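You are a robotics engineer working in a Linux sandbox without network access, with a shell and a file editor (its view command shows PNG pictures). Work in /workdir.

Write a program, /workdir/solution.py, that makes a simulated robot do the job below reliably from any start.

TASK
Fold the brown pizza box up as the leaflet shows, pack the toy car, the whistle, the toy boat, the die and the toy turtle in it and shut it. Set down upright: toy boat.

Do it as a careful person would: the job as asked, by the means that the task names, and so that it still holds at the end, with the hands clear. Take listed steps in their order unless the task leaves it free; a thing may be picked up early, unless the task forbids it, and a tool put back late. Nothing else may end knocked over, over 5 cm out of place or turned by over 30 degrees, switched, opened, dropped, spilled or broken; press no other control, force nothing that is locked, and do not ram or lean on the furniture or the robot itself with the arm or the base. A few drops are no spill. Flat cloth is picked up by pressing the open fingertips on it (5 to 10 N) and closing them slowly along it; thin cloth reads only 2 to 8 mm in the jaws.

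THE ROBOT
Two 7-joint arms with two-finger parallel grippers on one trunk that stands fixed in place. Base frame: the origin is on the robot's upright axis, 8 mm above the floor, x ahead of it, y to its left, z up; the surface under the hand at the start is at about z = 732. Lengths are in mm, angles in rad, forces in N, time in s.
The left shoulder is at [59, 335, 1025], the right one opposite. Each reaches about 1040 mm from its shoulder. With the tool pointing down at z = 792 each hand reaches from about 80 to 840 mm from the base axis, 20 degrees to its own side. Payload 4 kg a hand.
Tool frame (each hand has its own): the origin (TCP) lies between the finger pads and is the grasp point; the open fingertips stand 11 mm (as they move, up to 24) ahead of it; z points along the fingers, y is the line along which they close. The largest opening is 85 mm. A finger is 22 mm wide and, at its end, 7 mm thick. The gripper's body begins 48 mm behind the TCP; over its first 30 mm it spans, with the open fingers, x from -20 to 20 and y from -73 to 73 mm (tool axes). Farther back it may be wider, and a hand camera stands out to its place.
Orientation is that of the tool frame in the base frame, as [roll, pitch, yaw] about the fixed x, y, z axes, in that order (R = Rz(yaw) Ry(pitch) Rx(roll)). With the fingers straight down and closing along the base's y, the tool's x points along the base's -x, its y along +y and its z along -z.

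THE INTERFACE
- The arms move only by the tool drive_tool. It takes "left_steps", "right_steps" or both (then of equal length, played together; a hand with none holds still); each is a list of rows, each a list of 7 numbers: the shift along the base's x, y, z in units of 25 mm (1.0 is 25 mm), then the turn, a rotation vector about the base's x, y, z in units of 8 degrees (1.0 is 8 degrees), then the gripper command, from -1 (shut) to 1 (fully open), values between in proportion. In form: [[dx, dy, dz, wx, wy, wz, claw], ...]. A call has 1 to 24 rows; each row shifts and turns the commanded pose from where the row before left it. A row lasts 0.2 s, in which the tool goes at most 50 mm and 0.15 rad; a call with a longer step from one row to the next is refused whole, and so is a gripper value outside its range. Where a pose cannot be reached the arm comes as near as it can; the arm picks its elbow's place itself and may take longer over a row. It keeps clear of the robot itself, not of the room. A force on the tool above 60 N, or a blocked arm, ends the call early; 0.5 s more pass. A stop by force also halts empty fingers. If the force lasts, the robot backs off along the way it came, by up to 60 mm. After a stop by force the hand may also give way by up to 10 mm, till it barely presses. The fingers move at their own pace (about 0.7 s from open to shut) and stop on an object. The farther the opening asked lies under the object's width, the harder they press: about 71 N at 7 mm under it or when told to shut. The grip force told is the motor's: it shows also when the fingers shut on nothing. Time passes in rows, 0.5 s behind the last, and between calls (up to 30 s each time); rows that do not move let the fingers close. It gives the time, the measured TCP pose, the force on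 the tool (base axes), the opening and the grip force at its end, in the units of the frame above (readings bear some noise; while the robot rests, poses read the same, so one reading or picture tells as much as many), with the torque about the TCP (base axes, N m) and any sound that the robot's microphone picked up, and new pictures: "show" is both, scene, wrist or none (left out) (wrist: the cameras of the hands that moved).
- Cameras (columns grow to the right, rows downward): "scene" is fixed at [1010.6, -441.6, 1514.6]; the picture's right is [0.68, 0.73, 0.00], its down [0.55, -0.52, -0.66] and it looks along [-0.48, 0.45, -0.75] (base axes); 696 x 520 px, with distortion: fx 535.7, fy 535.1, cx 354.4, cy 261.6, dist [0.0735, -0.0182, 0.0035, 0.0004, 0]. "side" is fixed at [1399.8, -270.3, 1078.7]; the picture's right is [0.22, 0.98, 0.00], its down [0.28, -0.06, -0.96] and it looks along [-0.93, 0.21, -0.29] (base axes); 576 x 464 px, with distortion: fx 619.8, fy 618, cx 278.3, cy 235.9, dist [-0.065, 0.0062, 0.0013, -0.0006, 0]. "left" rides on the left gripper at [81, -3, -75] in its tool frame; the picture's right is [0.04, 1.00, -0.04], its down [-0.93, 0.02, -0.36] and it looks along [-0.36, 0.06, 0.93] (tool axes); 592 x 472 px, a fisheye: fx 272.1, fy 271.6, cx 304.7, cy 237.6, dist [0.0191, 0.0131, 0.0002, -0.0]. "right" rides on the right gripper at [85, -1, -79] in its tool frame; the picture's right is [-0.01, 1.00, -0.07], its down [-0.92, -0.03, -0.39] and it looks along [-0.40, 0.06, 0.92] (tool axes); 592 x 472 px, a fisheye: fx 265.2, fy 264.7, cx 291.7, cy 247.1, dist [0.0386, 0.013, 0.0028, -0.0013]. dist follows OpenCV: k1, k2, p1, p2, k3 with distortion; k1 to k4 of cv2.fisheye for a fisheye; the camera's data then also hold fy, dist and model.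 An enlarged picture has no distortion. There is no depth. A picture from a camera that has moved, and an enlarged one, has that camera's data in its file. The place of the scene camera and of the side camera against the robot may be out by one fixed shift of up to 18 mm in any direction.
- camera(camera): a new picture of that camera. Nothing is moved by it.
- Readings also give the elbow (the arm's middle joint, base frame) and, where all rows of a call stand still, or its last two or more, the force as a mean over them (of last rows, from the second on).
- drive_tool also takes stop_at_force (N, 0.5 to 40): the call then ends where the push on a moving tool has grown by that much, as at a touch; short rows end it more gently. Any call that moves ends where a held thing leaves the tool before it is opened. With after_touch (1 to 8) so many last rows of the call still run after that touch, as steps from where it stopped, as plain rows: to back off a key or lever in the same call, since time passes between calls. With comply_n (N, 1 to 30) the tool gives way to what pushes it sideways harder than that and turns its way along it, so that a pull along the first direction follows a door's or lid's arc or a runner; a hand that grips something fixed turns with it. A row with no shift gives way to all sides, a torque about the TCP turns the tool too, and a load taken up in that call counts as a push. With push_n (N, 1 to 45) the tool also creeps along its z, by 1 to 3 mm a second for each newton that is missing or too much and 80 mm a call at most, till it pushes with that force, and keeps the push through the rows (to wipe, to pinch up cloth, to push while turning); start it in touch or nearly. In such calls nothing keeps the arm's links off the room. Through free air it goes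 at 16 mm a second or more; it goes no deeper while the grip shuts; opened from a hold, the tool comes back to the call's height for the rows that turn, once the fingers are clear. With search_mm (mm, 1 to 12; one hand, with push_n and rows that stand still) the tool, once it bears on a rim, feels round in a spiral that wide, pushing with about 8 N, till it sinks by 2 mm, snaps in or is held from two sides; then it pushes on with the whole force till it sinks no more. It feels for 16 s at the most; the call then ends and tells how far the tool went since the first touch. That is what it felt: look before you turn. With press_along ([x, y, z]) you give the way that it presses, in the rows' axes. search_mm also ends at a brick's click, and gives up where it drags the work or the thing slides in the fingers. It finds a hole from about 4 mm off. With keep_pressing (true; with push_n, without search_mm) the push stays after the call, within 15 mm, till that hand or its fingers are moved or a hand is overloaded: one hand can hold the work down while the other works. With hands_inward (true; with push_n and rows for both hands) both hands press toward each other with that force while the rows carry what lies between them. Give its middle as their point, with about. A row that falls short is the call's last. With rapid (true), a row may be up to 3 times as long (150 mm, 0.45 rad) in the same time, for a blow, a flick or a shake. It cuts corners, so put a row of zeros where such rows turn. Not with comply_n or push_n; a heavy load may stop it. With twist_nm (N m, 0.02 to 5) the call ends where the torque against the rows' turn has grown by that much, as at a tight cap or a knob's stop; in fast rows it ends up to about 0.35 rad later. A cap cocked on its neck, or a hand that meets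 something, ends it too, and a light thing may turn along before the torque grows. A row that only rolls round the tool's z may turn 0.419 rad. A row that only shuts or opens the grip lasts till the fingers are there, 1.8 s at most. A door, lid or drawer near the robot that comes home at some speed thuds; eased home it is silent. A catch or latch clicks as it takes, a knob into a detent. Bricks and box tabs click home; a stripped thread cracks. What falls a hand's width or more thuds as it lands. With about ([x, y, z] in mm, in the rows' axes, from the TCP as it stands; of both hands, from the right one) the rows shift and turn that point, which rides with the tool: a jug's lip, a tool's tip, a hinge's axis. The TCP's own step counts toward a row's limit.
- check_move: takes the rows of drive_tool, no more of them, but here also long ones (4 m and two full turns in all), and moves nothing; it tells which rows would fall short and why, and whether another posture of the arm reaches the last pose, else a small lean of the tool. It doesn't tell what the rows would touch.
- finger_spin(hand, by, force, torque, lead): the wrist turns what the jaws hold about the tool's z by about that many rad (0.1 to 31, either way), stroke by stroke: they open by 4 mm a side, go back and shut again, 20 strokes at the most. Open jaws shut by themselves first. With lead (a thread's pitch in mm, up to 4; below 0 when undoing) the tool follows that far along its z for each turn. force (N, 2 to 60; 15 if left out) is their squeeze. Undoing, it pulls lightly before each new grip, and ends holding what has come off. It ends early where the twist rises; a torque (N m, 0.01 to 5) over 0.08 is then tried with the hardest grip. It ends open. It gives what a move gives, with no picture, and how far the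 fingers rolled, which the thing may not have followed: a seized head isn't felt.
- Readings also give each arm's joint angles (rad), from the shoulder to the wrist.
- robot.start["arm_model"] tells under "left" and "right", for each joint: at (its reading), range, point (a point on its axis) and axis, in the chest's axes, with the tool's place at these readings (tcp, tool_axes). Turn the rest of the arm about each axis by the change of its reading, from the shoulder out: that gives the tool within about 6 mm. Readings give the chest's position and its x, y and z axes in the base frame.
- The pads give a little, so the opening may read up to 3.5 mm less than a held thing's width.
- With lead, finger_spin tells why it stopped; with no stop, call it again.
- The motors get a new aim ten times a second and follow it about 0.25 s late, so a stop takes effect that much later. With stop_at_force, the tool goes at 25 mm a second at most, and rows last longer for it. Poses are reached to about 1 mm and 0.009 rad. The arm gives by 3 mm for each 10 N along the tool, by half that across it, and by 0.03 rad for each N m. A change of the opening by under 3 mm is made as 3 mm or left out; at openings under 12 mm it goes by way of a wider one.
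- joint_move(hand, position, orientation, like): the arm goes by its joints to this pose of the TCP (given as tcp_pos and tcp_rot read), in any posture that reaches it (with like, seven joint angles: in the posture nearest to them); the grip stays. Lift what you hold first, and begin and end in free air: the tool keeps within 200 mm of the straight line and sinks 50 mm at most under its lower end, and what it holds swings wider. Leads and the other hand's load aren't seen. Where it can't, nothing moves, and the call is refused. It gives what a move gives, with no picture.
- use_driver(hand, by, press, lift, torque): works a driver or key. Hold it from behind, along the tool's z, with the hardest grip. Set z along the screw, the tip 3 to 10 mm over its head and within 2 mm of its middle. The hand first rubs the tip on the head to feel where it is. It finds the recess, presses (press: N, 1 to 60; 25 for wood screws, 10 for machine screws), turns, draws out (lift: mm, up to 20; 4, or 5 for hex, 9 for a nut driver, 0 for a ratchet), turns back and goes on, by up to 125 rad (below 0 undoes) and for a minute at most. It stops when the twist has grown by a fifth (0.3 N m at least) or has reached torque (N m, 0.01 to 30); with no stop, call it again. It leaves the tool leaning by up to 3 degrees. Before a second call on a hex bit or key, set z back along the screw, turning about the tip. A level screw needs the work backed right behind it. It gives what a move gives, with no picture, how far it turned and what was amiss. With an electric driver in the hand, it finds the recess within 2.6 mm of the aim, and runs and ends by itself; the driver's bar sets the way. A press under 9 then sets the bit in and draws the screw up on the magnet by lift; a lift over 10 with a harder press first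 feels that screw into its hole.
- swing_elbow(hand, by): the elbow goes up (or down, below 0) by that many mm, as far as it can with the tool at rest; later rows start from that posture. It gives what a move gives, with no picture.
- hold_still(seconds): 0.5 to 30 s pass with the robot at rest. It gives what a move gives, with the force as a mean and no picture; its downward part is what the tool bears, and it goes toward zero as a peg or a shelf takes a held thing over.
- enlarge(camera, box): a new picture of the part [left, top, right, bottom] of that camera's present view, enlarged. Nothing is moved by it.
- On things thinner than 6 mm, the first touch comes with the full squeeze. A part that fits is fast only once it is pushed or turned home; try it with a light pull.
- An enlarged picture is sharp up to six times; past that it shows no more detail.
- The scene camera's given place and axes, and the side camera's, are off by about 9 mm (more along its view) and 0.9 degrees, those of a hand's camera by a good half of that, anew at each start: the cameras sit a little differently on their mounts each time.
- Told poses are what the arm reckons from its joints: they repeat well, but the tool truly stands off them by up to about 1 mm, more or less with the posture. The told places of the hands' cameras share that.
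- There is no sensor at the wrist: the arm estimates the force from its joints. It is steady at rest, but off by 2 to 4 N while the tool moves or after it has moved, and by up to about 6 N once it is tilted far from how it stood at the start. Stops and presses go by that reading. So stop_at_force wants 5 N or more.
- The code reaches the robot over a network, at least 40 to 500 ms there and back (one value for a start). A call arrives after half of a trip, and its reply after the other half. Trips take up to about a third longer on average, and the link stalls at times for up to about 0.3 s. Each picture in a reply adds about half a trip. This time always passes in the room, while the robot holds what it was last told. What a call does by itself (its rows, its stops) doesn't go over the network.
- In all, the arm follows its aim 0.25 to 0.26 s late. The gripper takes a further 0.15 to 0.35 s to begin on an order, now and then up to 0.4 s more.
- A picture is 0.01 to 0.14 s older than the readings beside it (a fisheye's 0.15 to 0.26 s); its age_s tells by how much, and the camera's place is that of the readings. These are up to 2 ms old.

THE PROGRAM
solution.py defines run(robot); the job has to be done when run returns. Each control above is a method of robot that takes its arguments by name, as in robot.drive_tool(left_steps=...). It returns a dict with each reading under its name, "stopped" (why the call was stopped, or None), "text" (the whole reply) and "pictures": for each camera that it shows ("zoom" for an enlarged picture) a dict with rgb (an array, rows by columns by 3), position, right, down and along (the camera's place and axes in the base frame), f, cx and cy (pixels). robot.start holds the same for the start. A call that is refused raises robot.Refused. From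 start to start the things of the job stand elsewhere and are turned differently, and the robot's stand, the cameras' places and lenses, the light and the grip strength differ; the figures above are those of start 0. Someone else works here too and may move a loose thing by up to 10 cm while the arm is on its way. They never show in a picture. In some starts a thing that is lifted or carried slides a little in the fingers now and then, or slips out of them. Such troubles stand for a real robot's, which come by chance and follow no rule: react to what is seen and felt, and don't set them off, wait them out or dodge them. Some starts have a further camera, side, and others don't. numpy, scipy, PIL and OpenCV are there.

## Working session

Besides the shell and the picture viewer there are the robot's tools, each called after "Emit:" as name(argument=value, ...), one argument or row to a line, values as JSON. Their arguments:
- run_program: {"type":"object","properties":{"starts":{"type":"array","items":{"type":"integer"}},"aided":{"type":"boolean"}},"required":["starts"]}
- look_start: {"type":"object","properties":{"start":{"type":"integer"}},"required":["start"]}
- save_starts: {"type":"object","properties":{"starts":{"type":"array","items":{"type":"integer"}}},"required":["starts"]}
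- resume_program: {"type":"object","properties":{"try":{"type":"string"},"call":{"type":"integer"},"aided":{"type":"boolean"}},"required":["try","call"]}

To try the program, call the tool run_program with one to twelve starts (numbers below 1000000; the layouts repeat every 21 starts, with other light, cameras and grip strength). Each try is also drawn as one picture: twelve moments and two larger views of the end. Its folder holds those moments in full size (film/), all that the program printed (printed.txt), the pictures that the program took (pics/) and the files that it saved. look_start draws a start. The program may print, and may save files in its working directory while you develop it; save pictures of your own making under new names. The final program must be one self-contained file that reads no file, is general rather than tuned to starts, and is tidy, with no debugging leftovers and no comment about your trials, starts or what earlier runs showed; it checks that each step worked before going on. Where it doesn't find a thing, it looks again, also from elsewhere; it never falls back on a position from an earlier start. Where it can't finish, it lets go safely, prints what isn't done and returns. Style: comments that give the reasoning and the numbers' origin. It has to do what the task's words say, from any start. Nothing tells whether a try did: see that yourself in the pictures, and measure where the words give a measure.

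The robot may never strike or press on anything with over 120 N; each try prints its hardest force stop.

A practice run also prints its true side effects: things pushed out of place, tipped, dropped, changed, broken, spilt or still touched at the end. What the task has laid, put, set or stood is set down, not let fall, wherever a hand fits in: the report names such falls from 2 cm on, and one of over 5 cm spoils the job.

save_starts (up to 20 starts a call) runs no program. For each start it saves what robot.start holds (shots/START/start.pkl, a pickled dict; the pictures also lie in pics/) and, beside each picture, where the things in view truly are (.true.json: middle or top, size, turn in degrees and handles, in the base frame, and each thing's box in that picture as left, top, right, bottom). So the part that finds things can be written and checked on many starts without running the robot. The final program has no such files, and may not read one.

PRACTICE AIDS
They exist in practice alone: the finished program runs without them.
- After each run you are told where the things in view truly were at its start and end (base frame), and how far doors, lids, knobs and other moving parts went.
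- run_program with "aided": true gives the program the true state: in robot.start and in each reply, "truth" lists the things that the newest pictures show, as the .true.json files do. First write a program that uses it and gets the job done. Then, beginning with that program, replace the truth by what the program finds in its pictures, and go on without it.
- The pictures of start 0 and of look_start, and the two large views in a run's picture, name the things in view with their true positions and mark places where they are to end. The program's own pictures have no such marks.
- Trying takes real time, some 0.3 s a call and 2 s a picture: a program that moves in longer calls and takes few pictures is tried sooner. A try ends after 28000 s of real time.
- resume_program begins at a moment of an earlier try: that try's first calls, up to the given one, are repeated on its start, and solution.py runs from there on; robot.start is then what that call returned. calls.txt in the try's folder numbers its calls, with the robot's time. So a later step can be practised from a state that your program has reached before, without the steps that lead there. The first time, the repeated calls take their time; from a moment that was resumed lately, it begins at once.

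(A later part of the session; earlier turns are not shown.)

```bash
cd /workdir && sed -n 1,360p dev/src/e_job.py
```

```text
# ---------------------------------------------------------------------------------------
# The job. A step writes its route as a function of what is free to choose (mostly how the
# hand leans), and the arm model picks from the choices.

FINGER = 11   # half a finger's width: its narrow faces lie so far from the tool's axis


class Job:
    def __init__(self, robot):
        self.arms = Arms(robot)
        self.eyes = Eyes(robot, self.arms)
        self.holds = {}   # for a hand that holds the box: how, and its way back to where it lets go

    @property
    def box(self):
        return self.eyes.box

    def own_side(self, hand):
        """The sign of the box's x on this hand's side, and the way out there."""
        side = 1 if (self.box.x[1] > 0) == (hand == 'left') else -1
        return side, side * self.box.x

    def near(self):
        """The way along the box that leads towards the robot."""
        return -self.box.y * np.sign(self.box.y[0])

    def things(self, but=None):
        """What a hand keeps clear of. The table counts as 6 mm lower and the box's base not at
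        all, since the fingers have to come near them."""
        table = self.box(0, 0, -56), np.eye(3), vec(2000, 2000, 50)
        toys = [toy.block() for name, toy in self.eyes.toys.items() if name != but]
        return Blocks([table] + self.box.blocks()[1:] + toys)

    def start(self, hand, route, *choices, crowded=False):
        """Go to the start of the best route among all combinations of the choices. Crowded means
        that the left arm will come over the box's middle while this one stays."""
        routes = itertools.starmap(route, itertools.product(*choices))
        self.arms.left_needs = self.box.origin[1] - 180 if crowded else None
        return self.arms.prepare(hand, routes, self.things())

    def hover(self, hand, tip, cameras):
        """Wait at a place with the fingers shut and down, or leaned as far as the reach wants."""
        home = unit((self.arms.chains[hand].shoulder - tip) * (1, 1, 0))
        self.start(hand, lambda lean, camera: [[(tip, leaned(upright(camera), home, lean), 0)]],
                   (0, 12, 24, 36, 48), cameras)

    def stand_aside(self, hand):
        side, out = self.own_side(hand)
        self.hover(hand, self.box(side * 165, 0, 130) + 40 * self.near(), [out])

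    def park(self, hand):
        """Leave the table to the other hand. The left one waits above the leaflet's top."""
        if hand == 'left':
            self.hover(hand, vec(400, self.box.origin[1] + 360, self.box.origin[2] + 320), [Y, X])
        else:
            self.hover(hand, vec(450, self.box.origin[1] - 330, self.box.origin[2] + 250), [-Y, X])

    def draw_back(self, hand, opening=None):
        """Open the fingers if asked, then draw them straight back."""
        if opening:
            self.arms.grip(hand, opening)
        self.arms.shift(hand, -70 * self.arms.pose(hand)[1][:, 2], step=20)

    def let_go(self, hand):
        """End a hold. A press is undone the way it was made, or the pads drag the box along."""
        if hand in self.holds:
            how, way_back = self.holds.pop(hand)
            self.arms.follow(hand, way_back, step=12)
            self.draw_back(hand, None if 'press' in how else 22)

    def pinch(self, hand, thinnest, thickest, what):
        """Shut the fingers and see that something of the right thickness is between them."""
        if not thinnest < self.arms.grip(hand, 0) < thickest:
            raise Failed(f'the {hand} hand did not get hold of {what}')

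    # --- Finding the work ---------------------------------------------------------------

    def survey(self):
        """Find blank, leaflet and toys, and learn how the cameras sit on their mounts: a hand
        turned half round sees the blank off by as much the other way."""
        arms, eyes = self.arms, self.eyes
        eyes.first_look()
        arms.leaflet = Blocks([eyes.leaflet])
        for hand in HANDS:
            arms.shift(hand, Z * max(0, self.box.origin[2] + 300 - arms.tip(hand)[2]))
        self.park('left')
        side, out = self.own_side('right')
        for way in (-1, 1):
            self.hover('right', self.box(-way * side * 55, 20, 190) + way * 40 * self.near(), [way * out])
            eyes.keep_view('right')
        eyes.calibrate()
        self.hover('right', self.box(0, 0, 22), [out])
        if not arms.follow('right', [(self.box(0, 0, -14), upright(out), 0)], 4, stop_at_force=6):
            raise Failed('the table is not where the pictures show it')
        table = arms.tip('right')[2] - CARD
        self.draw_back('right')
        self.stand_aside('right')
        self.hover('left', self.box(-side * 50, 0, 190) + 50 * self.near(), [-out])
        eyes.keep_view('left')
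        eyes.calibrate(table)

    # --- Sides and ears -----------------------------------------------------------------

    def press_base(self, hand, how):
        """Pin the base to the table with the shut fingers, leaning out of the other hand's way.

        The arm is a spring of about 1.7 N/mm, so the depth asked for sets the force: 28 N near
        the middle against the push on a side's edge, 16 N farther out for the ears. Pressed down,
        the arm also pushes away from the robot, by a quarter of that.
        """
        if self.holds.get(hand, [None])[0] == how:
            return
        for either in HANDS:
            self.let_go(either)
        self.stand_aside(OTHER[hand])
        box, (side, out) = self.box, self.own_side(hand)
        x, depth = {'firm press': (15, 16), 'light press': (45, 8)}[how]

        def route(lean):
            axes = leaned(leaned(upright(out), out, 25), self.near(), lean)
            return [[(box(side * x, 0, z), axes, 0) for z in (70, 12)],
                    [(box(side * x, 0, 6 - depth) - X * depth / 4, axes, 0)]]

        down, press = self.start(hand, route, (0, 10, 20))
        self.arms.follow(hand, down[1:])
        self.arms.follow(hand, [shifted(down[1], -5 * Z)] + press, step=6)
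        self.holds[hand] = how, [shifted(down[1], -5 * Z), down[1]]
        if self.arms.force(hand)[2] < depth / 2:
            raise Failed(f'the {hand} hand does not bear on the base')

    def hold_side(self, hand, y, then):
        """Take hold of a standing side, with the camera away from the front wall. The function
        then makes the box's further way from the pose of that hold; this way is returned."""
        for either in HANDS:
            self.let_go(either)
        self.stand_aside(OTHER[hand])
        box, (side, _) = self.box, self.own_side(hand)

        def route(lean):
            grip = box(side * HALF, y, 14), leaned(upright(box.y), box.y, lean), 36
            return [[shifted(grip, 56 * Z + 2 * side * box.x)], [grip], then(grip)]

        _, down, way = self.start(hand, route, (10, 18, 0, -8) if box.y[0] < 0 else (0, -8, -16))
        self.arms.follow(hand, down, step=15)
        self.pinch(hand, 1, 6, 'the side')
        self.holds[hand] = 'side', []
        return way

    def carried(self, pose, origin, yaw, pitch=0, pivot=0):
        """The pose of a hand that holds the box, once it has taken the box to that place and
        raised the lid's end by the pitch, about the line y = pivot."""
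        goal = Box(origin, yaw)
        tip, axes = goal(*self.box.local(pose[0])), goal.axes @ self.box.axes.T @ pose[1]
        tilt, middle = turn(goal.x, pitch), goal(0, pivot, 0)
        return middle + tilt @ (tip - middle), tilt @ axes, 0

    def places_beside(self, hand, box):
        """Where along a flat side the upright hand reaches, with no toy under its fingers."""
        side, _ = self.own_side(hand)
        toys = Blocks([self.eyes.leaflet] + [toy.block() for toy in self.eyes.toys.values()])
        places = []
        for y in (0, 20, -20, 40, -40):
            fingers = np.array([box(side * (SIDE_EDGE + x), y + along, 5)
                                for x in (5, 16, 27, 34) for along in (-28, -14, 0, 14, 28)])
            wrist = box(side * (SIDE_EDGE + 5), y, 333)
            if toys.distance(fingers).min() > 5 and np.linalg.norm(
                    wrist - self.arms.chains[hand].shoulder) < 715:
                places.append(y)
        return places

    def make_room(self):
        """Slide the blank by its right side, if a toy lies too close to the left one or the far
        ears are a long reach. It goes no farther right than where that side lay, and so stays on
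        the table."""
        box = self.box
        toys = np.array([toy.foot for toy in self.eyes.toys.values()])
        room = np.minimum(32, Blocks(box.blocks()).distance(toys) - 1)

        # Where the wrists will be for the ears and the front wall, and how far they reach with ease.
        wrists = [('left', 110, 110, 345, 760), ('left', 110, -110, 345, 760), ('right', 110, 110, 345, 700),
                  ('right', 110, -110, 345, 700), ('right', 335, -85, 250, 715)]

        def slid(move, part=1):
            return Box(box.origin + move * (part, part, 0), box.yaw + move[2] * part, box.folds)

        def cost(move):
            reaches = [np.linalg.norm(slid(move)(self.own_side(hand)[0] * x, y, z) - self.arms.chains[hand].shoulder)
                       - easy for hand, x, y, z, easy in wrists]
            return 3 * np.maximum(0, reaches).sum() + np.linalg.norm(move * (1, 2, 2)) + 30 * move.any()

        moves = itertools.product(range(-100, 26, 25), (0, -12, -24, -36), range(-32, 33, 8))
        for move in sorted(map(np.array, moves), key=cost):
            way = [slid(move, part) for part in (0.2, 0.4, 0.6, 0.8, 1)]
            if all(self.places_beside('left', there) for there in way[-2:]) and all(
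                    (Blocks(there.blocks()).distance(toys) > room).all() for there in way):
                break
        else:
            raise Failed('there is no room beside the left side')
        log('   plan room', move, 'score 20 cpu 0')  #DEV
        if move.any():
            slide = self.hold_side('right', 0, lambda grip: [self.carried(grip, at.origin, at.yaw) for at in way])
            self.arms.follow('right', slide, step=12, carrying=True)
            self.eyes.box = way[-1]
            self.let_go('right')

    def fold_side(self, hand, top):
        """Raise a flat side from the table and bend it over to the top angle.

        No finger fits under card that lies flat. So the narrow faces of both open fingers are
        pressed on its cut edge, 13 mm deep (about 20 N), and one of them rises with the edge by
        friction. 7 mm up, the other one slips under it, and from there on nothing can slide off.
        """
        if hand == 'left':
            self.eyes.find_toys()
            self.make_room()
        self.press_base(OTHER[hand], 'firm press')
        self.eyes.look()
        box, (side, out), gap = self.box, self.own_side(hand), 40

        def route(y):
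            def on_edge(x_first, z_first, x_second, z_second):
                apart = (x_first - x_second) * out + (z_first - z_second) * Z
                across = unit(apart + np.sqrt((gap + 4) ** 2 - apart @ apart) * upright(out)[:, 1])
                camera = unit(np.cross(Z, across))
                middle = box(side * (SIDE_EDGE + (x_first + x_second) / 2), y, (z_first + z_second) / 2)
                return middle + FINGER * camera, np.stack([camera, across, np.cross(camera, across)], 1), gap

            def on_face(fold, opening=gap):
                c, s = cos_sin(fold)
                axes = leaned(upright(out), out, np.clip((fold - 60) / 3, 0, 20))
                touch = box(side * (HALF + 28 * c + 1.5 * s), y, 1.5 + 28 * s - 1.5 * c)
                return touch + FINGER * axes[:, 0], axes, opening

            back = [on_face(fold, gap + 6) for fold in (top, 120, 90)]
            return [[on_edge(7, 55, 11, 55), on_edge(7, 8, 11, 8)],
                    [on_edge(7, -2, 11, -2), on_edge(-13, -2, -7, -2)],
                    [on_edge(-13, 7, -7, 0), on_edge(-13, 7, -13, 0), on_edge(-7, 7, -13, 0)],
                    [on_edge(-9, 13, -15, 13), on_edge(-19, 18, -19, 18)],
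                    [on_face(fold) for fold in np.linspace(75, top, 8)],
                    back + [shifted(back[-1], 25 * out + z * Z) for z in (12, 45)]]

        down, press, pry, under, over, away = self.start(hand, route, self.places_beside(hand, box))
        for way, step in ((down[1:], 40), (press, 4), (pry, 2), (under, 3), (over, 6)):
            self.arms.follow(hand, way, step)
        self.arms.wait(10)   # a crease that is held bent springs back some 12 degrees less
        self.arms.follow(hand, away, step=15)
        self.eyes.look({('side', side): 86})

    def fold_ear(self, hand, end, top):
        """Sweep an ear round its crease with the shut fingers, 36 mm out from it."""
        box, (side, out) = self.box, self.own_side(hand)
        name = ('back ear' if end > 0 else 'front ear'), side
        up, inward = towards(out, Z, 82), towards(Z, -out, 82)

        def route(camera, lean):
            axes = leaned(leaned(upright(towards(out, self.near(), camera)), out, 10), unit(self.near() + out), lean)

            def on_ear(fold):
                along, face = towards(end * box.y, inward, fold), towards(-inward, end * box.y, fold)
                finger = abs(face @ axes[:, :2]) @ (FINGER, 7.5) + max(0, 25 * face @ axes[:, 2])
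                return box(side * HALF, end * EAR, 1.5) + 14 * up + 36 * along + (1.5 + finger) * face, axes, 0

            first = on_ear(min(-30, box.folds[name] - 14))
            return [[shifted(first, 55 * up)],
                    [first] + [on_ear(fold) for fold in np.linspace(0, top, 12)],
                    [on_ear(fold) for fold in (130, 105, 80, 55)] + [shifted(on_ear(55), 55 * up)]]

        _, sweep, away = self.start(hand, route, (0, -55), (0, 8, 16, 24))
        self.arms.follow(hand, sweep, step=20)
        self.arms.wait(3 if end > 0 else 1)
        self.arms.follow(hand, away, step=30)
        box.folds[name] = 86

    def square_side(self, hand):
        """Folding its ears pulls a side open by some degrees; a push to square takes that back."""
        box, (side, out) = self.box, self.own_side(hand)

        def route(lean):
            axes = leaned(upright(out), self.near(), lean)
            return [[(box(side * x, -50, z), axes, 0)
                     for x, z in ((115, 70), (115, 25), (92, 25), (115, 25), (115, 70))]]

        way, = self.start(hand, route, (0, 10, 20))
        self.arms.follow(hand, way[1:], step=20)

    def fold_ears(self, hand):
        self.press_base(OTHER[hand], 'light press')
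        self.fold_ear(hand, 1, 160)
        self.fold_ear(hand, -1, 155)
        if hand == 'right':
            self.square_side(hand)
        self.eyes.look()

    def fold_sides_and_ears(self):
        self.fold_side('right', 161)
        self.fold_side('left', 157)
        for hand in HANDS:
            self.fold_ears(hand)

    # --- The front wall -----------------------------------------------------------------

    def fold_front(self):
        """Raise the front wall, roll the inner wall over the ears and press its tabs home.

        The left hand holds its side and tips the blank up on the lid's end, so that the right
        fingers, leaned to make a ramp, get under the front panel. They push it upright and its
        upper half over; then they open astride the wall and pinch the two layers together. The
        pinch is low, as the tabs jam on the base if the inner wall is pushed near its top.
        """
        arms, hand = self.arms, 'right'
        tipped = self.hold_side('left', 30, lambda grip: [
            self.carried(grip, self.box.origin, self.box.yaw, -pitch, 308) for pitch in np.arange(0, 8, 1.5)])
        self.eyes.look({('side', self.own_side('left')[0]): 90})
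        box, (side, out) = self.box, self.own_side(hand)

        def on_inner(fold, reach=26):
            """y and z of a point on the inner wall's face. Three quarters of its fold are at
            the rim's first crease, till that is square."""
            (rim_c, rim_s), (c, s) = cos_sin(min(90, 0.75 * fold)), cos_sin(fold)
            return vec(-HALF + RIM * rim_s + reach * s - 1.5 * c, 1.5 + WALL + RIM * rim_c + reach * c + 1.5 * s)

        def finger_at(y, z, opening=0, lean=0):
            """The pose with the inner finger's tip there."""
            c, s = cos_sin(lean)
            return (box(side * 44, y - c * opening / 2, z + s * opening / 2),
                    leaned(leaned(upright(out), out, 7), box.y, lean), opening)

        def route(skew):
            way = towards(out, self.near(), skew)
            lean = 6 * (skew > 20 and self.near() @ box.y > 0)

            def ramp(x, y, z):
                return box(side * x, y, z) - self.near() * 20 * cos_sin(skew)[1], leaned(upright(way), way, 45), 0

            lifting = [ramp(66, -HALF - 9 - 75 * c, max(12, 72 * s - 25.5))
                       for c, s in map(cos_sin, range(38, 87, 8))]
            rolling = [on_inner(fold, np.interp(fold, (105, 150), (26, 31))) for fold in range(105, 151, 5)]
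            return [[ramp(115, -155, 70), ramp(105, -155, 12)],
                    [ramp(66, -155, 12)],
                    lifting + [ramp(66, -98, 74), finger_at(*on_inner(0) - (11, 2), 0, lean)],
                    [finger_at(*on_inner(fold) - (7.5, 2), 0, lean) for fold in (20, 40, 60)]
                    + [finger_at(*on_inner(80), 0, 6)]
                    + [finger_at(*on_inner(100), opening, 12) for opening in range(0, 45, 4)]
                    + [finger_at(*on_inner(100), 44, tilt) for tilt in (6, 0, -6)],
                    [finger_at(y, z, y + 83.5, -6 * (i < 2)) for i, (y, z) in enumerate(rolling)]
                    + [finger_at(opening - 83, 8, opening) for opening in (28, 24, 20, 16, 12)]]

        down, under, up, over, together = self.start(hand, route, (0, 15, -15, 24, -25))
        arms.follow(hand, down[1:])
        arms.follow('left', tipped[1:], carrying=True)
        arms.follow(hand, under, step=10)
        arms.follow('left', tipped[-2::-1], carrying=True)
        arms.clicks = 0
        for way, step in ((up, 10), (over, 5), (together, 4)):
            arms.follow(hand, way, step)
        arms.follow(hand, [finger_at(FRONT, 8)])
        self.pinch(hand, 7, 12, 'both layers of the front wall')
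        self.draw_back(hand, 30)
        box.folds.update(front=90, rim=84, inner=96)
        arms.follow(hand, [finger_at(FRONT, 78), finger_at(FRONT, 52)])
```

```bash
cd /workdir && sed -n 360,701p dev/src/e_job.py
```

```text
        arms.follow(hand, [finger_at(FRONT, 78), finger_at(FRONT, 52)])
        arms.follow(hand, [finger_at(FRONT, 35)], step=4)
        self.arms.shift(hand, 60 * Z, step=12)
        self.let_go('left')
        self.eyes.look()

    # --- Back wall, flap and wings ------------------------------------------------------

    def along_lid(self, rise):
        return towards(self.box.y, Z, rise)

    def under_lid(self, hand, rise, lean, camera, reach=130, opening=85):
        """The pose that bears the straight lid, risen so far, on one finger under its wing's
        edge. The other finger is then in front of it, ready to pinch."""
        side, out = self.own_side(hand)
        (c, s), (lean_c, lean_s) = cos_sin(rise), cos_sin(lean)
        x = np.interp(lean, (25, 35), (106, 100))
        below = ((110 - x) * lean_c + FINGER) / lean_s
        return (self.box(side * x, HALF + reach * c + 1.5 * s - opening / 2, 1.5 + reach * s - below),
                leaned(upright(camera * out), out, lean), opening)

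    def lifting_legs(self, hand, first, lean, camera):
        """Legs that come in beside the lid, go under it where it has risen to the first angle,
        and raise it upright. A low lid is taken farther out, to stay above the toys."""
        out = self.own_side(hand)[1]
        up = [self.under_lid(hand, rise, lean, camera, np.interp(rise, (30, 70), (160, 130)))
              for rise in np.linspace(first, 92, 10)]
        return [[shifted(up[0], 28 * out + z * Z) for z in (60, 0)], up[:1], up[1:]]

    def hold_front(self, hand, x, leans, cameras):
        """Take hold of the front wall, leaning out of the other hand's way."""
        box, (side, out) = self.box, self.own_side(hand)

        def route(lean, camera):
            axes = leaned(upright(camera * out), out, lean)
            return [[(box(side * x, FRONT, z), axes, 36)] for z in (80, 10 + lean / 2)]

        _, down = self.start(hand, route, leans, cameras)
        self.arms.follow(hand, down, step=20)
        self.pinch(hand, 7, 12, 'the front wall')
        self.holds[hand] = 'front', []

    def work_place(self):
        """Where to stand the box for the rest: near where it is and clear of the toys, far enough
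        out for the arms to work on the lid, and near enough to reach the front wall."""
        box = self.box
        toys = np.array([toy.foot for toy in self.eyes.toys.values()])
        best = 590 - abs(box.origin[1] + 80) / 5

        def cost(place):
            gaps = np.linalg.norm(np.maximum(0, abs(toys - place)[:, :2] - 83), axis=1)
            return (abs(place[0] - best) + abs(place[1] - box.origin[1] + 10) / 2
                    + 5 * np.maximum(0, 55 - gaps).sum())

        return min((vec(best + x, box.origin[1] + y, box.origin[2])
                    for x in range(-60, 11, 10) for y in (0, -10, -20, -30)), key=cost)

    def turn_round(self):
        """Lift the box by its front wall and turn its lid towards the robot: the arms do not
        reach over a lid that stands on the far side. It turns clockwise, away from the leaflet,
        with the lid tipped up to clear the toys. Returns the way that sets it down."""
        box, place = self.box, self.work_place()
        spin = (90 - box.yaw + 270) % 360 - 270

        def route(first_pitch, swerve):
            grip = box(-40, FRONT, 22), leaned(upright(-box.x), -box.x, 25), 36

            def at(part, lift):
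                middle = box.origin + (place - box.origin) * part - swerve * np.sin(np.pi * part) * (X + Y / 2)
                return self.carried(grip, middle + 32 * lift * Z, box.yaw + spin * part,
                                    lift * (first_pitch + (8 - first_pitch) * part), -HALF)

            return [[shifted(grip, 60 * Z)], [grip],
                    [at(0, 0.3), at(0, 0.7)] + [at(part, 1) for part in np.linspace(0, 1, 3 + int(abs(spin) / 7))],
                    [at(1, lift) for lift in (0.7, 0.4, 0.2, 0.1, 0)]]

        _, down, around, set_down = self.start('right', route, (8, 3), (0, 40, 80, 120, 160), crowded=True)
        self.arms.follow('right', down, step=20)
        self.pinch('right', 7, 12, 'the front wall')
        self.arms.follow('right', around, step=20, carrying=True)
        self.holds['right'] = 'front', set_down[-1:]
        self.eyes.box = Box(place, 90, dict(box.folds, back=25))
        return set_down

    def fold_flap(self, hand, set_down=None):
        """Raise the lid, which folds the back wall; then pinch the flap and twist it over. The
        lid is lowered meanwhile, so that the wrist need not turn so far."""
        arms, box, (side, out) = self.arms, self.box, self.own_side(hand)

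        def route(lean, lowest, camera):
            def on_flap(rise, fold, opening=0):
                along = self.along_lid(rise + fold)
                return (box(side * 25, HALF, 1.5) + (WALL + LID) * self.along_lid(rise) + 15 * along,
                        coming_from(towards(along, out, 20), camera * out), opening)

            legs = self.lifting_legs(hand, 25 if set_down else 30, lean, camera)
            axes = legs[1][0][1]
            onto = ([self.under_lid(hand, 90, lean, camera, opening=gap) for gap in (70, 55, 40, 30, 20)]
                    + [(box(side * x, HALF - 8.5, z), axes, 20) for x, z in ((90, 160), (62, 188), (48, 206))]
                    + [shifted(on_flap(90, 0, gap), -box.y * (gap - 3) / 2) for gap in (20, 12, 6)])
            free = on_flap(50, 70, 50)
            return legs + [onto, [on_flap(90, 0)],
                           [on_flap(90 + (lowest - 90) * part, 125 * part) for part in np.linspace(0.07, 1, 14)],
                           [on_flap(lowest + (50 - lowest) * part ** 2, 125 - 55 * part) for part in np.linspace(0.2, 1, 6)]
                           + [free, free, shifted(free, -50 * free[1][:, 2])]]

        beside, under, up, onto, grip, twist, away = self.start(hand, route, (38, 31, 25), (40, 30, 20), (-1, 1))
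        arms.follow(hand, beside[1:])
        arms.follow(hand, under, step=10)
        if set_down:
            arms.follow(OTHER[hand], set_down, carrying=True)
        arms.follow(hand, up, step=15)
        arms.follow(hand, onto + grip, step=12)
        self.pinch(hand, 1, 6, 'the flap')
        arms.follow(hand, twist, step=15)
        arms.wait(10)
        arms.follow(hand, away, step=20)
        self.eyes.look({'back': 42, 'flap': 72})

    def twist_wing(self, hand):
        """Raise the lid, pinch a wing and twist it in. The finger inside stops it near 120
        degrees, which leaves it about half folded."""
        arms, box, (side, out) = self.arms, self.box, self.own_side(hand)

        def route(lean, lowest, camera):
            def on_wing(rise, fold, opening=0):
                along = towards(out, self.along_lid(rise + 90), fold)
                return (box(side * WING, HALF, 1.5) + 122 * self.along_lid(rise) + 19 * along,
                        coming_from(towards(self.along_lid(rise), along, 45), camera * along), opening)

            free = on_wing(52, 58, 30)
            return self.lifting_legs(hand, min(32, box.folds['back'] - 8), lean, camera) + [
                [shifted(on_wing(90, 0, gap), -box.y * (gap - 3) / 2) for gap in (85, 70, 55, 40, 30, 20, 12, 6)],
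                [on_wing(90, 0)],
                [on_wing(90 + (lowest - 90) * part, 118 * part) for part in np.linspace(0.07, 1, 14)],
                [on_wing(lowest + (52 - lowest) * part, 118 - 60 * part) for part in np.linspace(0.15, 1, 7)]
                + [free, free, shifted(free, -55 * free[1][:, 2])]]

        beside, under, up, onto, grip, twist, away = self.start(hand, route, (35, 25), (60, 45), (-1, 1))
        for way, step in ((beside[1:], 40), (under, 10), (up, 15), (onto + grip, 12)):
            arms.follow(hand, way, step)
        self.pinch(hand, 1, 6, 'a wing')
        arms.follow(hand, twist, step=15)
        arms.follow(hand, away, step=20)
        self.eyes.look({'back': 48, ('wing', side): 58})

    def pinch_wing(self, hand, top):
        """Raise the lid on one finger and squeeze the half folded wing nearly flat on it with the
        other. Only a wing that then rests square goes inside the side when the lid shuts."""
        box, (side, out) = self.box, self.own_side(hand)

        def route(last_lean, camera):
            def fork(rise, fold):
                (c, s), (rise_c, rise_s) = cos_sin(fold), cos_sin(rise)
                x = np.interp(fold, (50, 120), (60, 54))
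                behind = box(side * x, HALF + 2 + 190 * rise_c, (WALL + LID) * rise_s - 36)
                span = out * (WING + 24 * c + 1.5 * s - x) + box.y * (1.5 * c - 24 * s - 2)
                way = side * unit(np.cross(Z, span))
                axes = leaned(upright(camera * way), way, np.interp(fold, (50, 165), (rise / 6 - 3, last_lean)))
                return behind + span / 2 + FINGER * camera * axes[:, 0], axes, np.linalg.norm(span)

            up = [fork(rise, 50) for rise in np.linspace(min(40, box.folds['back'] - 4), 90, 8)]
            up = [shifted(up[0], 50 * out + 40 * Z), shifted(up[0], 40 * out)] + up
            squeeze = [fork(90, fold) for fold in np.linspace(60, top, 9)]
            return [up, squeeze, [opened(pose, pose[2] + 4) for pose in (up + squeeze)[::-1]]]

        up, squeeze, away = self.start(hand, route, (35, 25), (1, -1))
        self.arms.follow(hand, up[1:], step=15)
        self.arms.follow(hand, squeeze, step=5)
        self.arms.wait(5)
        self.arms.follow(hand, away, step=20)
        self.eyes.look({('wing', side): 88})

    def fold_lid(self):
        self.park('left')
        self.fold_flap('left', self.turn_round())
        self.twist_wing('left')
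        self.pinch_wing('left', 167)
        self.hold_front('left', 50, (25, 15, 35), (1, -1))
        self.let_go('right')
        self.twist_wing('right')
        self.pinch_wing('right', 167)
        self.let_go('left')
        self.eyes.look()

    # --- Packing ------------------------------------------------------------------------

    def grasps(self, hand, toy):
        """Routes that take a toy, the most upright first, each with how awkward it is. The hand
        leans about the line it closes along, so the pads stay flat on the toy; where that does not
        bring a far toy within reach, it is taken by its ends, or with a little lean to the side.
        Only holds with which the toy can also be set down in the box are given."""
        home = unit((self.arms.chains[hand].shoulder - toy.foot) * (1, 1, 0))
        things = self.things(toy.name)
        choices = itertools.product((0, 10, -10, 20, -20, 28, -28, 36, -36, 44, -44), (1, 0), (0, 7, 14), (1, -1))
        for cost, lean, across, sideways, camera in sorted(
                (abs(c[0]) + 2 * (toy.size[c[1]] - toy.size[1]) + 3 * c[2], *c) for c in choices):
            closing = turn(Z, toy.yaw)[:, across]
            closing = closing * np.sign(closing @ home)
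            along = np.cross(Z, closing)
            axes = leaned(leaned(upright(camera * along), along, lean), closing, sideways)
            width = toy.size[across]
            height = 3 + FINGER * abs(axes[2, 0]) + (width / 2 + 14) * abs(axes[2, 1])
            grip = toy.foot + height * Z + 9 * axes[:, 2] * (1, 1, 0), axes, width + 18
            above = shifted(grip, 35 * Z - 35 * axes[:, 2])
            if self.arms.fits(hand, [above, grip], things) and any(self.settings(hand, toy, grip, width)):
                yield cost, [[above], [shifted(grip, -18 * axes[:, 2]), grip],
                             [opened(pose, width) for pose in (shifted(grip, 12 * Z), above)]]

    def places(self, toy):
        """Free places for a toy in the box, as (foot, turn from how it stands now). Long toys go
        in the corners and the die between them. The corners lie 12 mm inside the wings and the
        back wall, and 15 mm behind the flap, which is bent inwards as it goes in."""
        box = self.box

        def half_extent(thing, spin=0):
            return (abs(turn(Z, thing.yaw + spin - box.yaw)) @ thing.size)[:2] / 2

        others = [(box.local(other.foot)[:2], half_extent(other))
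                  for other in self.eyes.toys.values() if other is not toy]
        spins = [wrapped(box.yaw + quarter - toy.yaw) for quarter in (0, 90, 180, 270)]
        cells = ([(0, 0), (0, 1), (0, -1), (1, 0), (-1, 0), (0.5, 0), (-0.5, 0)] if toy.name == 'die'
                 else list(itertools.product((1, -1), (1, -1))))
        for reach, spin in itertools.product(((64, 61), (54, 61), (64, 53), (44, 61)), sorted(spins, key=abs)):
            half = half_extent(toy, spin)
            for cell in cells:
                place = vec(0, 7) + cell * (reach - half)
                if all((abs(place - at) - half - extent).max() > 5 for at, extent in others):
                    yield box(*place, CARD), spin

    def settings(self, hand, toy, grip, width):
        """Routes that set a held toy down in the box, as level as it stood on the table."""
        things = self.things(toy.name)
        for foot, spin in self.places(toy):
            about = turn(Z, spin)
            there = foot + 0.5 * Z + about @ (grip[0] - toy.foot), about @ grip[1], width
            free = opened(there, width + 9)
            if self.arms.fits(hand, [shifted(free, 62 * Z), free], things):
                yield [[shifted(there, 62 * Z)], [shifted(there, 12 * Z)], [there], [free, shifted(free, 62 * Z)]]

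    def pack_toy(self, name):
        arms, eyes = self.arms, self.eyes
        toy = eyes.toys[name]
        hand = min(HANDS[::-1], key=lambda h: next(self.grasps(h, toy), [np.inf])[0])
        self.park(OTHER[hand])
        log('   plan grasp', name[-4:], hand, next(self.grasps(hand, toy), [np.inf])[0], 'score 20 cpu 0')  #DEV
        _, down, up = arms.prepare(hand, (legs for _, legs in self.grasps(hand, toy)), self.things(name),
                                   touching=False)
        eyes.find_toys(hand)
        arms.follow(hand, down, step=15)
        self.pinch(hand, 8, 58, 'the ' + name)
        grip, width = (arms.tip(hand), arms.pose(hand)[1]), arms.opening(hand)
        arms.follow(hand, up, step=20, carrying=True)
        _, low, there, away = arms.prepare(hand, self.settings(hand, toy, grip, width), self.things(name),
                                           touching=False, carrying=True)
        arms.follow(hand, low, step=20, carrying=True)
        arms.follow(hand, there, step=4, carrying=True)
        arms.grip(hand, away[0][2])
        arms.follow(hand, away[1:], step=20)
        about = there[0][1] @ grip[1].T
        eyes.toys[name] = Toy(name, there[0][0] - about @ (grip[0] - toy.foot),
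                              toy.yaw + np.degrees(np.arctan2(about[1, 0], about[0, 0])))
        eyes.find_toys(hand)

    def pack(self):
        for name in TOYS:
            self.pack_toy(name)

    # --- Shutting -----------------------------------------------------------------------

    def back_up(self, hand):
        """Stand the open fingers behind the back wall: the push on the flap would slide the box."""
        box = self.box

        def route(lean, camera):
            axes = leaned(upright(camera * box.y), box.y, lean)
            down = (self.own_side(hand)[0] * 110, 170, 110), (0, 150, 70), (0, 112, 20)
            return [[(box(*tip), axes, 70) for tip in down], [(box(0, 93, 20), axes, 70)]]

        down, against = self.start(hand, route, (15, 22), (1, -1))
        self.arms.follow(hand, down[1:])
        self.arms.follow(hand, against, step=6)

    def shut_lid(self):
        """Swing the lid over and tuck its flap in.

        The left hand holds the front wall by its end till the right one has the lid between a
        finger on its top and a finger on the flap: under one finger alone, the box shoots off.
        The flap rests some 20 degrees open and would land on the front wall, so that second
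        finger bends it inwards while it goes in.
        """
        arms, hand = self.arms, 'right'
        self.park(hand)
        self.hold_front('left', 52, (40, 34), (1, -1))
        self.eyes.look()
        box, (side, out) = self.box, self.own_side(hand)

        def on_lid(x, slope, reach, above=1.5):
            c, s = cos_sin(slope)
            return box(side * x, HALF - reach * c + above * s, 1.5 + WALL + reach * s + above * c)

        def route(lean, camera):
            def astride(slope, flap, opening=None):
                c, s = cos_sin(flap)
                top = on_lid(10, slope, 92)
                span = on_lid(10, slope, LID + 20 * c + 1.5 * s, 1.5 * c - 20 * s) - top
                opening = np.linalg.norm(span) if opening is None else opening
                axes = coming_from(towards(np.cross(unit(span), box.x), out, 20), camera * out)
                return top + unit(span) * opening / 2 - FINGER * camera * axes[:, 0], axes, opening

            pusher = leaned(upright(camera * out), out, lean)
            up = [(box(side * 70, HALF + 135 * c + 9, 1.5 + 135 * s - 20 * c), pusher, 0)
                  for c, s in map(cos_sin, np.linspace(28, 90, 7))]
            over = [(on_lid(70, slope, 92, 10), pusher, 0) for slope in np.linspace(80, 25, 7)]
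            return [[shifted(up[0], 50 * out + 40 * Z), shifted(up[0], 40 * out)] + up + over[:3],
                    over[3:] + [astride(30, 0, 0), astride(30, 0, 84), astride(30, 60, 84), astride(30, 74)],
                    [astride(slope, 74) for slope in (24, 18)],
                    [astride(18, flap) for flap in (80, 90, 100, 112)] + [astride(slope, 112) for slope in (15, 12, 9)],
                    [astride(slope, flap, 82) for slope, flap in ((9, 50), (6, 20), (0, 0), (-1.5, -3))]]

        up, over, lower, tuck, press = self.start(hand, route, (45, 35), (-1, 1), crowded=True)
        arms.follow(hand, up[1:], step=15)
        arms.follow(hand, over, step=7)
        self.let_go('left')
        arms.follow(hand, lower, step=6)
        box.folds.update(back=90, lid=72)
        self.back_up('left')
        arms.follow(hand, tuck, step=3)
        arms.follow(hand, press, step=3)
        arms.shift(hand, 60 * Z, step=20)
        arms.shift('left', 20 * box.y, step=10)
        arms.shift('left', 70 * Z)
        box.folds.update(back=88, lid=92, flap=86)
        for hand in HANDS:
            self.park(hand)
        self.eyes.look()


def run(robot):
    job = Job(robot)
    for step in (job.survey, job.fold_sides_and_ears, job.fold_front, job.fold_lid, job.pack, job.shut_lid):
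        step()
```

```bash
cd /workdir && cat dev/debug.py dev/data.py dev/t4.py dev/ed.py dev/fake.py show.sh
```

```text
# ======================= DEV ONLY =======================
import builtins, sys, pickle, traceback, time
np.set_printoptions(precision=1, suppress=True, linewidth=200)
def log(*a):
    with open('log.txt','a') as f: builtins.print(*a,file=f)
TRUE={'front wall':'front','wall top':'rim','inner wall':'inner','back wall':'back','lid':'lid','lid flap':'flap'}
for _w,_s in (('right',1),('left',-1)):
    for _n in ('side','front ear','back ear','lid wing'): TRUE[_w+' '+_n]=(_n.replace('lid ',''),_s)
def short(k): return k[:2] if isinstance(k,str) else ''.join(w[0] for w in k[0].split())+'+-'[k[1]<0]
def truth(r):
    t=r.get('truth') or []
    if isinstance(t,dict): t=t['things']
    return {x['name'].replace('brown pizza box ',''):x for x in t}
def angles(r):
    T=truth(r); b=T.get('brown pizza box')
    return (f"box{[round(v) for v in b['centre']]} {b['yaw']:.0f} t{b['tilt']} " if b else '')+' '.join(f"{short(k)}={T[n]['now']:.0f}" for n,k in TRUE.items() if n in T and abs(T[n]['now'])>0.6)
def caller():
    f=sys._getframe(2)
    names=[]
    while f:
        if isinstance(f.f_locals.get('self'),Job) and not f.f_code.co_name.startswith(('start','<','attempt')): names.append(f.f_code.co_name)
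        f=f.f_back
    return '<'.join(names[:2])
_take=Arms.take
def take(s,reply):
    _take(s,reply)
    extra=[l for l in reply['text'].split('\n') if l and not l.startswith(('left_','right_','chest','clock','left joints','right joints','truth','stops so far','hardest press'))]
    if extra: log('   !',' | '.join(extra)[:260])
Arms.take=take
_play=Arms.play
def play(s,hand,rows,*a,**k):
    try: return _play(s,hand,rows,*a,**k)
    finally:
        B=JOB.eyes.box
        if B is not None: log(f"  [{s.robot.n}] {caller()}",hand[0],B.local(s.tip(hand)),'err',(s.tip(hand)-s.pose(hand)[0])@B.axes,'F',s.force(hand)@B.axes,'oF',(s.force(OTHER[hand])@B.axes).round(),'g',s.opening(hand),s.joints(hand) if s.robot.fake else angles(s.reading))
        if any(n in caller() for n in SNAP): zoom(JOB.eyes)
Arms.play=play
_prepare=Arms.prepare
def parts(s,hand,q,rows,things):
    ch=s.chains[hand]; oth=s.balls(OTHER[hand]); W={}
    def put(n,v,i):
        if v<W.get(n,(20,))[0]: W[n]=(round(v),i)
    for i,(p,R,g) in enumerate(rows):
        if q is None:
            re_=np.linalg.norm(p-WRIST*R[:,2]-ch.shoulder); b=p+HAND_BALLS[:,:3]@R.T
            put('far',735-re_,i); put('near',re_-243,i); d=s.leaflet.distance(b)-HAND_BALLS[:,3]; put('leaf%d'%d.argmin(),d.min(),i)
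            if things: put('fing',2.5*things.distance(p+finger_points(g)@R.T).min(),i); d=things.distance(b)-HAND_BALLS[:,3]; d[:2]=99; put('ball%d'%d.argmin(),2.5*d.min(),i)
        else:
            q,m=ch.step(q,p,R); b=ch.balls(q); j=np.minimum(q-ch.limits[:,0],ch.limits[:,1]-q).argmin()+1; put('j%d'%j,m,i)
            if m<-30: break
            d=np.linalg.norm(b[:,None]-oth,axis=2)-RADII-RADII[:,None]; put('oth%d/%d'%np.unravel_index(d.argmin(),d.shape),d.min(),i)
            d=s.leaflet.distance(b)-RADII; put('leaf%d'%d.argmin(),d.min(),i); put('elb',(b[-1,2]-1050)/4,i)
    return min([v[0] for v in W.values()]+[20]),' '.join(f'{n}={v[0]}@{v[1]}' for n,v in sorted(W.items(),key=lambda x:x[1])[:3])+f' /{len(rows)}'
def why(s,hand,routes,things,touching=True,carrying=False):
    ch=s.chains[hand]; q=s.joints(hand); sw=[[]]+list(filter(None,(ch.swing(q,j) for j in (0,.4,-.4,.8,-.8)))); out=[]
    for i,legs in enumerate(routes):
        first,*rest=itertools.chain(*legs); work=rows_along(first,[first]+rest,60 if touching else 15,.25); m,t=parts(s,hand,None,work,None if touching else things)
        if m<-20: out.append((m,f'why {i} work {t}')); continue
        best=(-999,'')
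        for rows,_,_ in s.travels(hand,first,things):
            m2,t2=parts(s,hand,None,rows,things); m3,t3=max(parts(s,hand,([q]+w)[-1],rows+work,None) for w in sw)
            out.append((min(m,m2,m3)-(100 if 'j7=-' in t3 else 0)+m3/1000,f'why {i} work {t} travel {t2} arm {t3}'))
    for m,t in sorted(out,reverse=True)[:2]: log('      ',t)
def prepare(s,hand,routes,*a,**k):
    t=time.process_time(); routes,copy=itertools.tee(routes)
    try: r=_prepare(s,hand,routes,*a,**k)
    except Failed as e:
        log('   plan FAILED',caller(),hand,e)
        if 'clear way' in str(e): why(s,hand,list(copy),*a,**k)
        raise
    log('   plan',caller(),hand,'score %.0f rank %d rows %d swing %d'%s.score,'cpu %.1f'%(time.process_time()-t)); return r
Arms.prepare=prepare
class Counted:
    def __init__(s,r): s.r=r; s.n=0; s.start=r.start; s.Refused=r.Refused; s.fake=type(r).__name__=='Fake'
    def __getattr__(s,name):
        f=getattr(s.r,name)
        def g(**k): s.n+=1; return f(**k)
        return g
def zoom(E,P=None,size=290):
    c=E.scene; P=E.box(0,60,30) if P is None else P; d=P-c['position']; z=d@c['along']
    u,v=c['cx']+c['f']*(d@c['right'])/z,c['cy']+c['f']*(d@c['down'])/z; r=size*c['f']/z; H,W=c['shape']
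    return E.robot.enlarge(camera='scene',box=[int(max(0,u-r)),int(max(0,v-r*.85)),int(min(W,u+r)),int(min(H,v+r*.85))])
class TrueEyes:
    def __init__(s,robot,arms):
        s.robot,s.arms=robot,arms; s.box=None; s.toys={}; s.shots=[]
    def shoot(s,cams,tag):
        T={}; s.arms.wait(0.5); pics={}
        for c in cams:
            r=zoom(s) if c=='scene' else s.robot.camera(camera=c)
            T.update(truth(r))
            if not s.robot.fake:
                p=dict(list(r['pictures'].values())[0]); p['png']=cv2.imencode('.png',p.pop('rgb'))[1]; pics[c]=p
        if not s.robot.fake:
            pickle.dump(dict(tag=tag,pics=pics,truth=T,reading={k:v for k,v in s.arms.reading.items() if k not in('pictures','truth')},origin=s.box.origin,yaw=s.box.yaw,folds=s.box.folds),open(f'look{s.robot.n:03d}.pkl','wb'))
        return T
    def first_look(s):
        T=truth(s.robot.start); c=dict(s.robot.start['pictures']['scene']); c['shape']=c.pop('rgb').shape[:2]; s.scene=c
        b=T['brown pizza box']; s.box=Box([*b['centre'][:2],b['foot_top_z'][0]],b['yaw'])
        key=min(LAYOUTS,key=lambda k:np.hypot(k[0]-b['centre'][0],k[1]-b['centre'][1])); L=dict(LAYOUTS[key]); L.update(T)
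        l=L['box leaflet']; s.leaflet=leaflet_block(vec(*l['centre'][:2],s.box.origin[2])-96*turn(Z,l['yaw'])[:,1],l['yaw'])
        for n in TOYS: s.toys[n]=Toy(n,vec(*L[n]['centre'][:2],s.box.origin[2]),L[n]['yaw'])
    def keep_view(s,hand): s.shoot([hand],'view')
    def calibrate(s,table=None):
        if table and not s.robot.fake: log('table',round(table,1),'true',s.box.origin[2]); s.box.origin[2]=table
    def look(s,expect={}):
        s.box.folds.update(expect); T=s.shoot(['left','right','scene'],'look')
        if s.robot.fake: return
        b=T['brown pizza box']; folds=dict(s.box.folds); folds.update({k:T[n]['now'] for n,k in TRUE.items() if n in T})
        s.box=Box([*b['centre'][:2],s.box.origin[2]],b['yaw'],folds); log('LOOK',s.robot.n,'%.0fs'%s.arms.reading['clock'],angles({'truth':list(T.values())})); save_state()
    def find_toys(s,hand=None):
        T=s.shoot([hand or 'scene'],'toys')
        if s.robot.fake: return
        for n in TOYS:
            if n in T:
                t=T[n]; foot=vec(*t['centre'][:2],s.box.origin[2]); foot[2]+=CARD*(abs(s.box.local(foot)).max()<80); s.toys[n]=Toy(n,foot,t['yaw'])
        log('TOYS',s.robot.n,' '.join(f"{n[-4:]}{s.box.local(s.toys[n].foot)[:2].round()} {T[n]['yaw']:.0f} t{T[n]['tilt']}" for n in TOYS if n in T)); save_state()
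def save_state():
    E=JOB.eyes; d={k:v for k,v in vars(E).items() if k not in('robot','arms','box','toys','views')}
    pickle.dump(dict(eyes=d,box=(E.box.origin,E.box.yaw,E.box.folds),toys={n:(t.foot,t.yaw) for n,t in E.toys.items()},told=JOB.arms.told,model=MODEL),open(f'state{JOB.arms.robot.n:03d}.pkl','wb'))
SNAP=()
_init=Job.__init__
def init(s,robot):
    global JOB; JOB=s; _init(s,robot)
Job.__init__=init
def resumed(robot):
    st=pickle.loads(STATE); robot.start['arm_model']=st['model']; robot.n=STATE_N
    global MODEL; MODEL=st['model']
    J=Job(robot); vars(J.eyes).update(st['eyes']); J.eyes.box=Box(*st['box']); J.eyes.toys={n:Toy(n,*v) for n,v in st['toys'].items()}
    J.arms.told=st['told']; J.arms.leaflet=Blocks([J.eyes.leaflet]); return J
main=run
def run(robot):
    global MODEL; MODEL=robot.start.get('arm_model'); robot=Counted(robot)
    try: main(robot)
    except Failed as e:
        if robot.fake: raise
        log('STUCK',e,' > '.join(f'{f.name}:{f.lineno}' for f in traceback.extract_tb(e.__traceback__))); zoom(JOB.eyes)
def stepwise():
    _f=Arms.follow
    def follow(s,hand,way,step=40,**how):
        r=False
        for p in way: r=_f(s,hand,[p],step,**how)
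        return r
    Arms.follow=follow
import pickle,glob,cv2,numpy as np
def load(f):
    d=pickle.load(open(f,'rb'))
    for p in d['pics'].values():
        p['rgb']=cv2.imdecode(p.pop('png'),1)
    return d
def looks(run,tag=None):
    for f in sorted(glob.glob(f'/workdir/runs/{run}/look*.pkl')):
        d=load(f); d['n']=int(f[-7:-4])
        if tag is None or d['tag']==tag: yield d
def tile(ims,cols,w,out):
    h=int(w*0.78); T=[cv2.resize(i,(w,h),interpolation=cv2.INTER_AREA) for i in ims]
    T+=[np.zeros_like(T[0])]*(-len(T)%cols)
    cv2.imwrite('/workdir/v/'+out,np.vstack([np.hstack(T[i:i+cols]) for i in range(0,len(T),cols)])[:,:,::-1])
import json
def source(files='abcd'):
    ns={}
    for f in sorted(glob.glob('/workdir/dev/src/*.py')):
        if f.split('/')[-1][0] in files: exec(compile(open(f).read(),f,'exec'),ns)
    return ns
def start(i):
    import os
    f=f'/workdir/shots/{i}/start.pkl'; s=pickle.load(open(f,'rb')); T={}
    for c in s['pictures']: T.update({t['name']:t for t in json.load(open(f'/workdir/shots/{i}/pics/000_{c}.true.json'))['things']})
    s['T']=T; return s
class Stub:
    def __init__(s,st): s.start=st
np.set_printoptions(precision=1,suppress=True,linewidth=200)
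def overlay(P,box=None,ns=None):
    im=P.data['rgb'].copy(); cv2.drawContours(im,cv2.findContours(P.robot,cv2.RETR_LIST,cv2.CHAIN_APPROX_NONE)[0],-1,(0,255,255),1)
    if box is not None:
        v=P.shows(box)
        for u in P.project(ns['box_edges'](box.frames(),P.eye)[0][v]): cv2.circle(im,tuple((u*8).round().astype(int).tolist()),8,(0,0,255),-1,cv2.LINE_AA,3)
    return im
from data import *
import sys
globals().update(source())
class R(Stub):
    def camera(s,camera): return dict(pictures={camera:s.start['pictures'][camera]})
def one(i):
    st=start(i); r=R(st); arms=Arms(r); T=st['T']; b=T['brown pizza box']; out=f'{i} '; E=[]; ims=[]
    ey=Eyes(r,arms); ey.first_look(); P=ey.whole_scene; out+=f"first {(ey.box.origin-b['centre']+1.5*Z).round()} ag {ey.agreement([P]):.2f}/{ey.second:.2f} "
    true=Box([*b['centre'][:2],b['foot_top_z'][0]],b['yaw']); ey.mounts['scene'][:3]=(true.origin-ey.box.origin)@P.place()[1]; ey.box=true
    ey.fit([P,ey.picture('left'),ey.picture('right')],(12,8,5,3,2),cameras=('scene','left','right')); box=ey.box; out+=f"cal {(box.origin-true.origin)[:2].round()} "
    for n,spots in spot_toys(TOYS,[P],box,ey.leaflet_foot[1]+40):
        DEBUG.clear(); Rs=[match_toy(n,s,[P],box) for s in spots]; k=np.argmax([r[1] for r in Rs]); t=Rs[k][0]
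        if n not in T: continue
        m=90 if n=='die' else 180; e=np.linalg.norm((t.foot-T[n]['centre']-box.origin+true.origin)[:2]); a=(t.yaw-T[n]['yaw']+m/2)%m-m/2; second=sorted(r[1] for r in Rs)[-2]
        E.append((n,e,abs(a),Rs[k][1],second,DEBUG[0][2]))
        if e>7 or abs(a)>15 or Rs[k][1]<0.7 or second>0.65:
            out+=f'| {n} k{k} e{e:.0f} a{a:.0f} s{Rs[k][1]:.2f}/{second:.2f} h{[round(float(d[2]),1) for d in DEBUG]}'; ims.append(np.hstack([DEBUG[0][0],np.dstack([DEBUG[0][1]*255]*3).astype(np.uint8)]))
    return out,E,ims
from multiprocessing import Pool
A=[]; I=[]
with Pool(2) as p:
    for t,E,ims in p.imap(one,range(40)):
        A+=E; I+=ims; print(t)
np.set_printoptions(precision=2)
for n in TOYS: print(n,np.percentile(np.array([e[1:] for e in A if e[0]==n],float),(10,50,90),axis=0).T.ravel())
I=I[:40]; I+=[I[0]*0]*(-len(I)%5); cv2.imwrite('../v/m1.png',np.vstack([np.hstack(I[i:i+5]) for i in range(0,len(I),5)])[:,:,::-1])
"""tiny helper: sub(file, old, new); func(file, name, newtext) replaces a def (any indent)"""
import re
def P(f): return f if f.startswith('/') else '/workdir/dev/'+({'a':'src/a_head.py','b':'src/b_box.py','c':'src/c_arms.py','d':'src/d_eyes.py','e':'src/e_job.py'}.get(f,f))
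def sub(f,old,new,n=1):
    s=open(P(f)).read(); assert s.count(old)==n,(s.count(old),old); open(P(f),'w').write(s.replace(old,new))
def func(f,name,new):
    s=open(P(f)).read(); m=list(re.finditer(r'^( *)def '+name+r'\(.*\n(?:(?:\1 .*)?\n)*',s,re.M)); assert len(m)==1,(name,len(m)); m=m[0]
    tail=len(m.group(0))-len(m.group(0).rstrip('\n'))
    open(P(f),'w').write(s[:m.start()]+(new.strip('\n')+'\n'*tail if new.strip() else '')+s[m.end():])
"""kinematic stand-in: python3 dev/fake.py [-v] starts...  runs solution.py without physics"""
import sys,pickle,runpy,os,traceback,copy,numpy as np
from scipy.spatial.transform import Rotation as Rot
sys.path.insert(0,'/workdir/dev')
import lib3
class Fake:
    class Refused(Exception): pass
    def __init__(s,i):
        import json
        s.start=pickle.load(open(f'/workdir/shots/{i}/start.pkl','rb')); T={}
        for j,c in [(j,c) for j in ((i+21)%42,i) for c in ('scene','side','left','right')]:
            f=f'/workdir/shots/{j}/pics/000_{c}.true.json'
            if os.path.exists(f): T.update({t['name']:t for t in json.load(open(f))['things']})
        T.setdefault('box leaflet',dict(name='box leaflet',centre=[600,165,870],yaw=0))
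        s.start['truth']=list(T.values()); s.d=dict(s.start); s.calls=0
        s.ch={h:lib3.Chain(s.start['arm_model'][h],s.d['chest position'],s.d['chest axes']) for h in lib3.HANDS}
    def reply(s,t,text=''):
        s.calls+=1; s.d.update(clock=s.d['clock']+t+0.3,text=text,stopped=None); return dict(s.d)
    def drive_tool(s,left_steps=None,right_steps=None,**kw):
        text=''
        for h,rows in (('left',left_steps),('right',right_steps)):
            if not rows: continue
            n=len(rows); assert n<=24
            p=np.array(s.d[h+'_tcp_pos']); R=lib3.rpy(s.d[h+'_tcp_rot']); q=np.array(s.d[h+'_joint angles'])
            for r in np.array(rows):
                assert np.linalg.norm(r[:3])<=2.0001 and np.linalg.norm(r[3:6])*np.radians(8)<=0.1501,r
                p=p+25*r[:3]; R=Rot.from_rotvec(r[3:6]*np.radians(8)).as_matrix()@R
                q,m=s.ch[h].step(q,p,R)
                if m<0: text='out of reach'
            s.d.update({h+'_tcp_pos':p.tolist(),h+'_tcp_rot':Rot.from_matrix(R).as_euler('xyz').tolist(),h+'_joint angles':q.tolist(),h+'_opening':(r[6]+1)*42.5})
        for h in lib3.HANDS: s.d[h+'_contact_force']=[0,0,30]
        r=s.reply(0.2*n+0.5,text)
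        if 'stop_at_force' in kw: r['stopped']='force'
        return r
    def joint_move(s,hand,position,orientation,like):
        s.d[hand+'_joint angles']=like; return s.reply(0.7)
    def hold_still(s,seconds): return s.reply(seconds)
    def camera(s,camera): return s.reply(0)
    def enlarge(s,camera,box): return s.reply(0)
def one(i):
    os.makedirs(f'/tmp/fake{i}',exist_ok=True); os.chdir(f'/tmp/fake{i}'); open('log.txt','w').close(); r=Fake(i); err='ok'
    try:
        ns={}; exec(compile(open('/workdir/solution.py').read(),'solution.py','exec'),ns)
        def pinch(self,hand,lo,hi,what):
            w=self.arms.opening(hand)-20; self.arms.grip(hand,0)
            if hi>30: self.arms.reading[hand+'_opening']=w
        ns['Job'].pinch=pinch; ns['run'](r)
    except Exception as e:
        tb=traceback.extract_tb(e.__traceback__); err=repr(e)+' '+' > '.join(f'{f.name}:{f.lineno}' for f in tb[3:] if f.name not in('prepare','start','play'))
    L=[l.strip() for l in open('log.txt') if 'plan' in l]
    import re
    low=[' '.join(l.split()[1:5]).replace(' score','') for l in L if 'FAILED' in l or float(re.search(r'score (\S+)',l).group(1))<9]
    cpu=sum(float(l.split()[-1]) for l in L if 'cpu' in l)
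    return f"{i} {r.d['clock']:.0f}s {r.calls} calls cpu {cpu:.0f} {err} | {'; '.join(low)}"+''.join('\n    '+l.strip() for l in open('log.txt').readlines()[-3:] if l.strip().startswith('why'))+('\n'+'\n'.join(L) if '-v' in sys.argv else '')
if __name__=='__main__':
    from multiprocessing import Pool
    S=[int(a) for a in sys.argv[1:] if a[0]!='-'] or range(21)
    with Pool(2) as p:
        for t in p.imap(one,S): print(t,flush=True)
#!/bin/bash
# show.sh [cols] [scale] [pattern]: print the last run and tile its pictures
rm -f v/m1.png; d=$(ls -d runs/* | sort -V | tail -1); echo $d; cut -c1-220 $(find $d -name log.txt); tail -1 $d/calls.txt
python3 tools_montage.py v/m1.png ${1:-3} ${2:-0.7} $(ls $d/pics/*${3:-zoom}.png) 2>/dev/null
```

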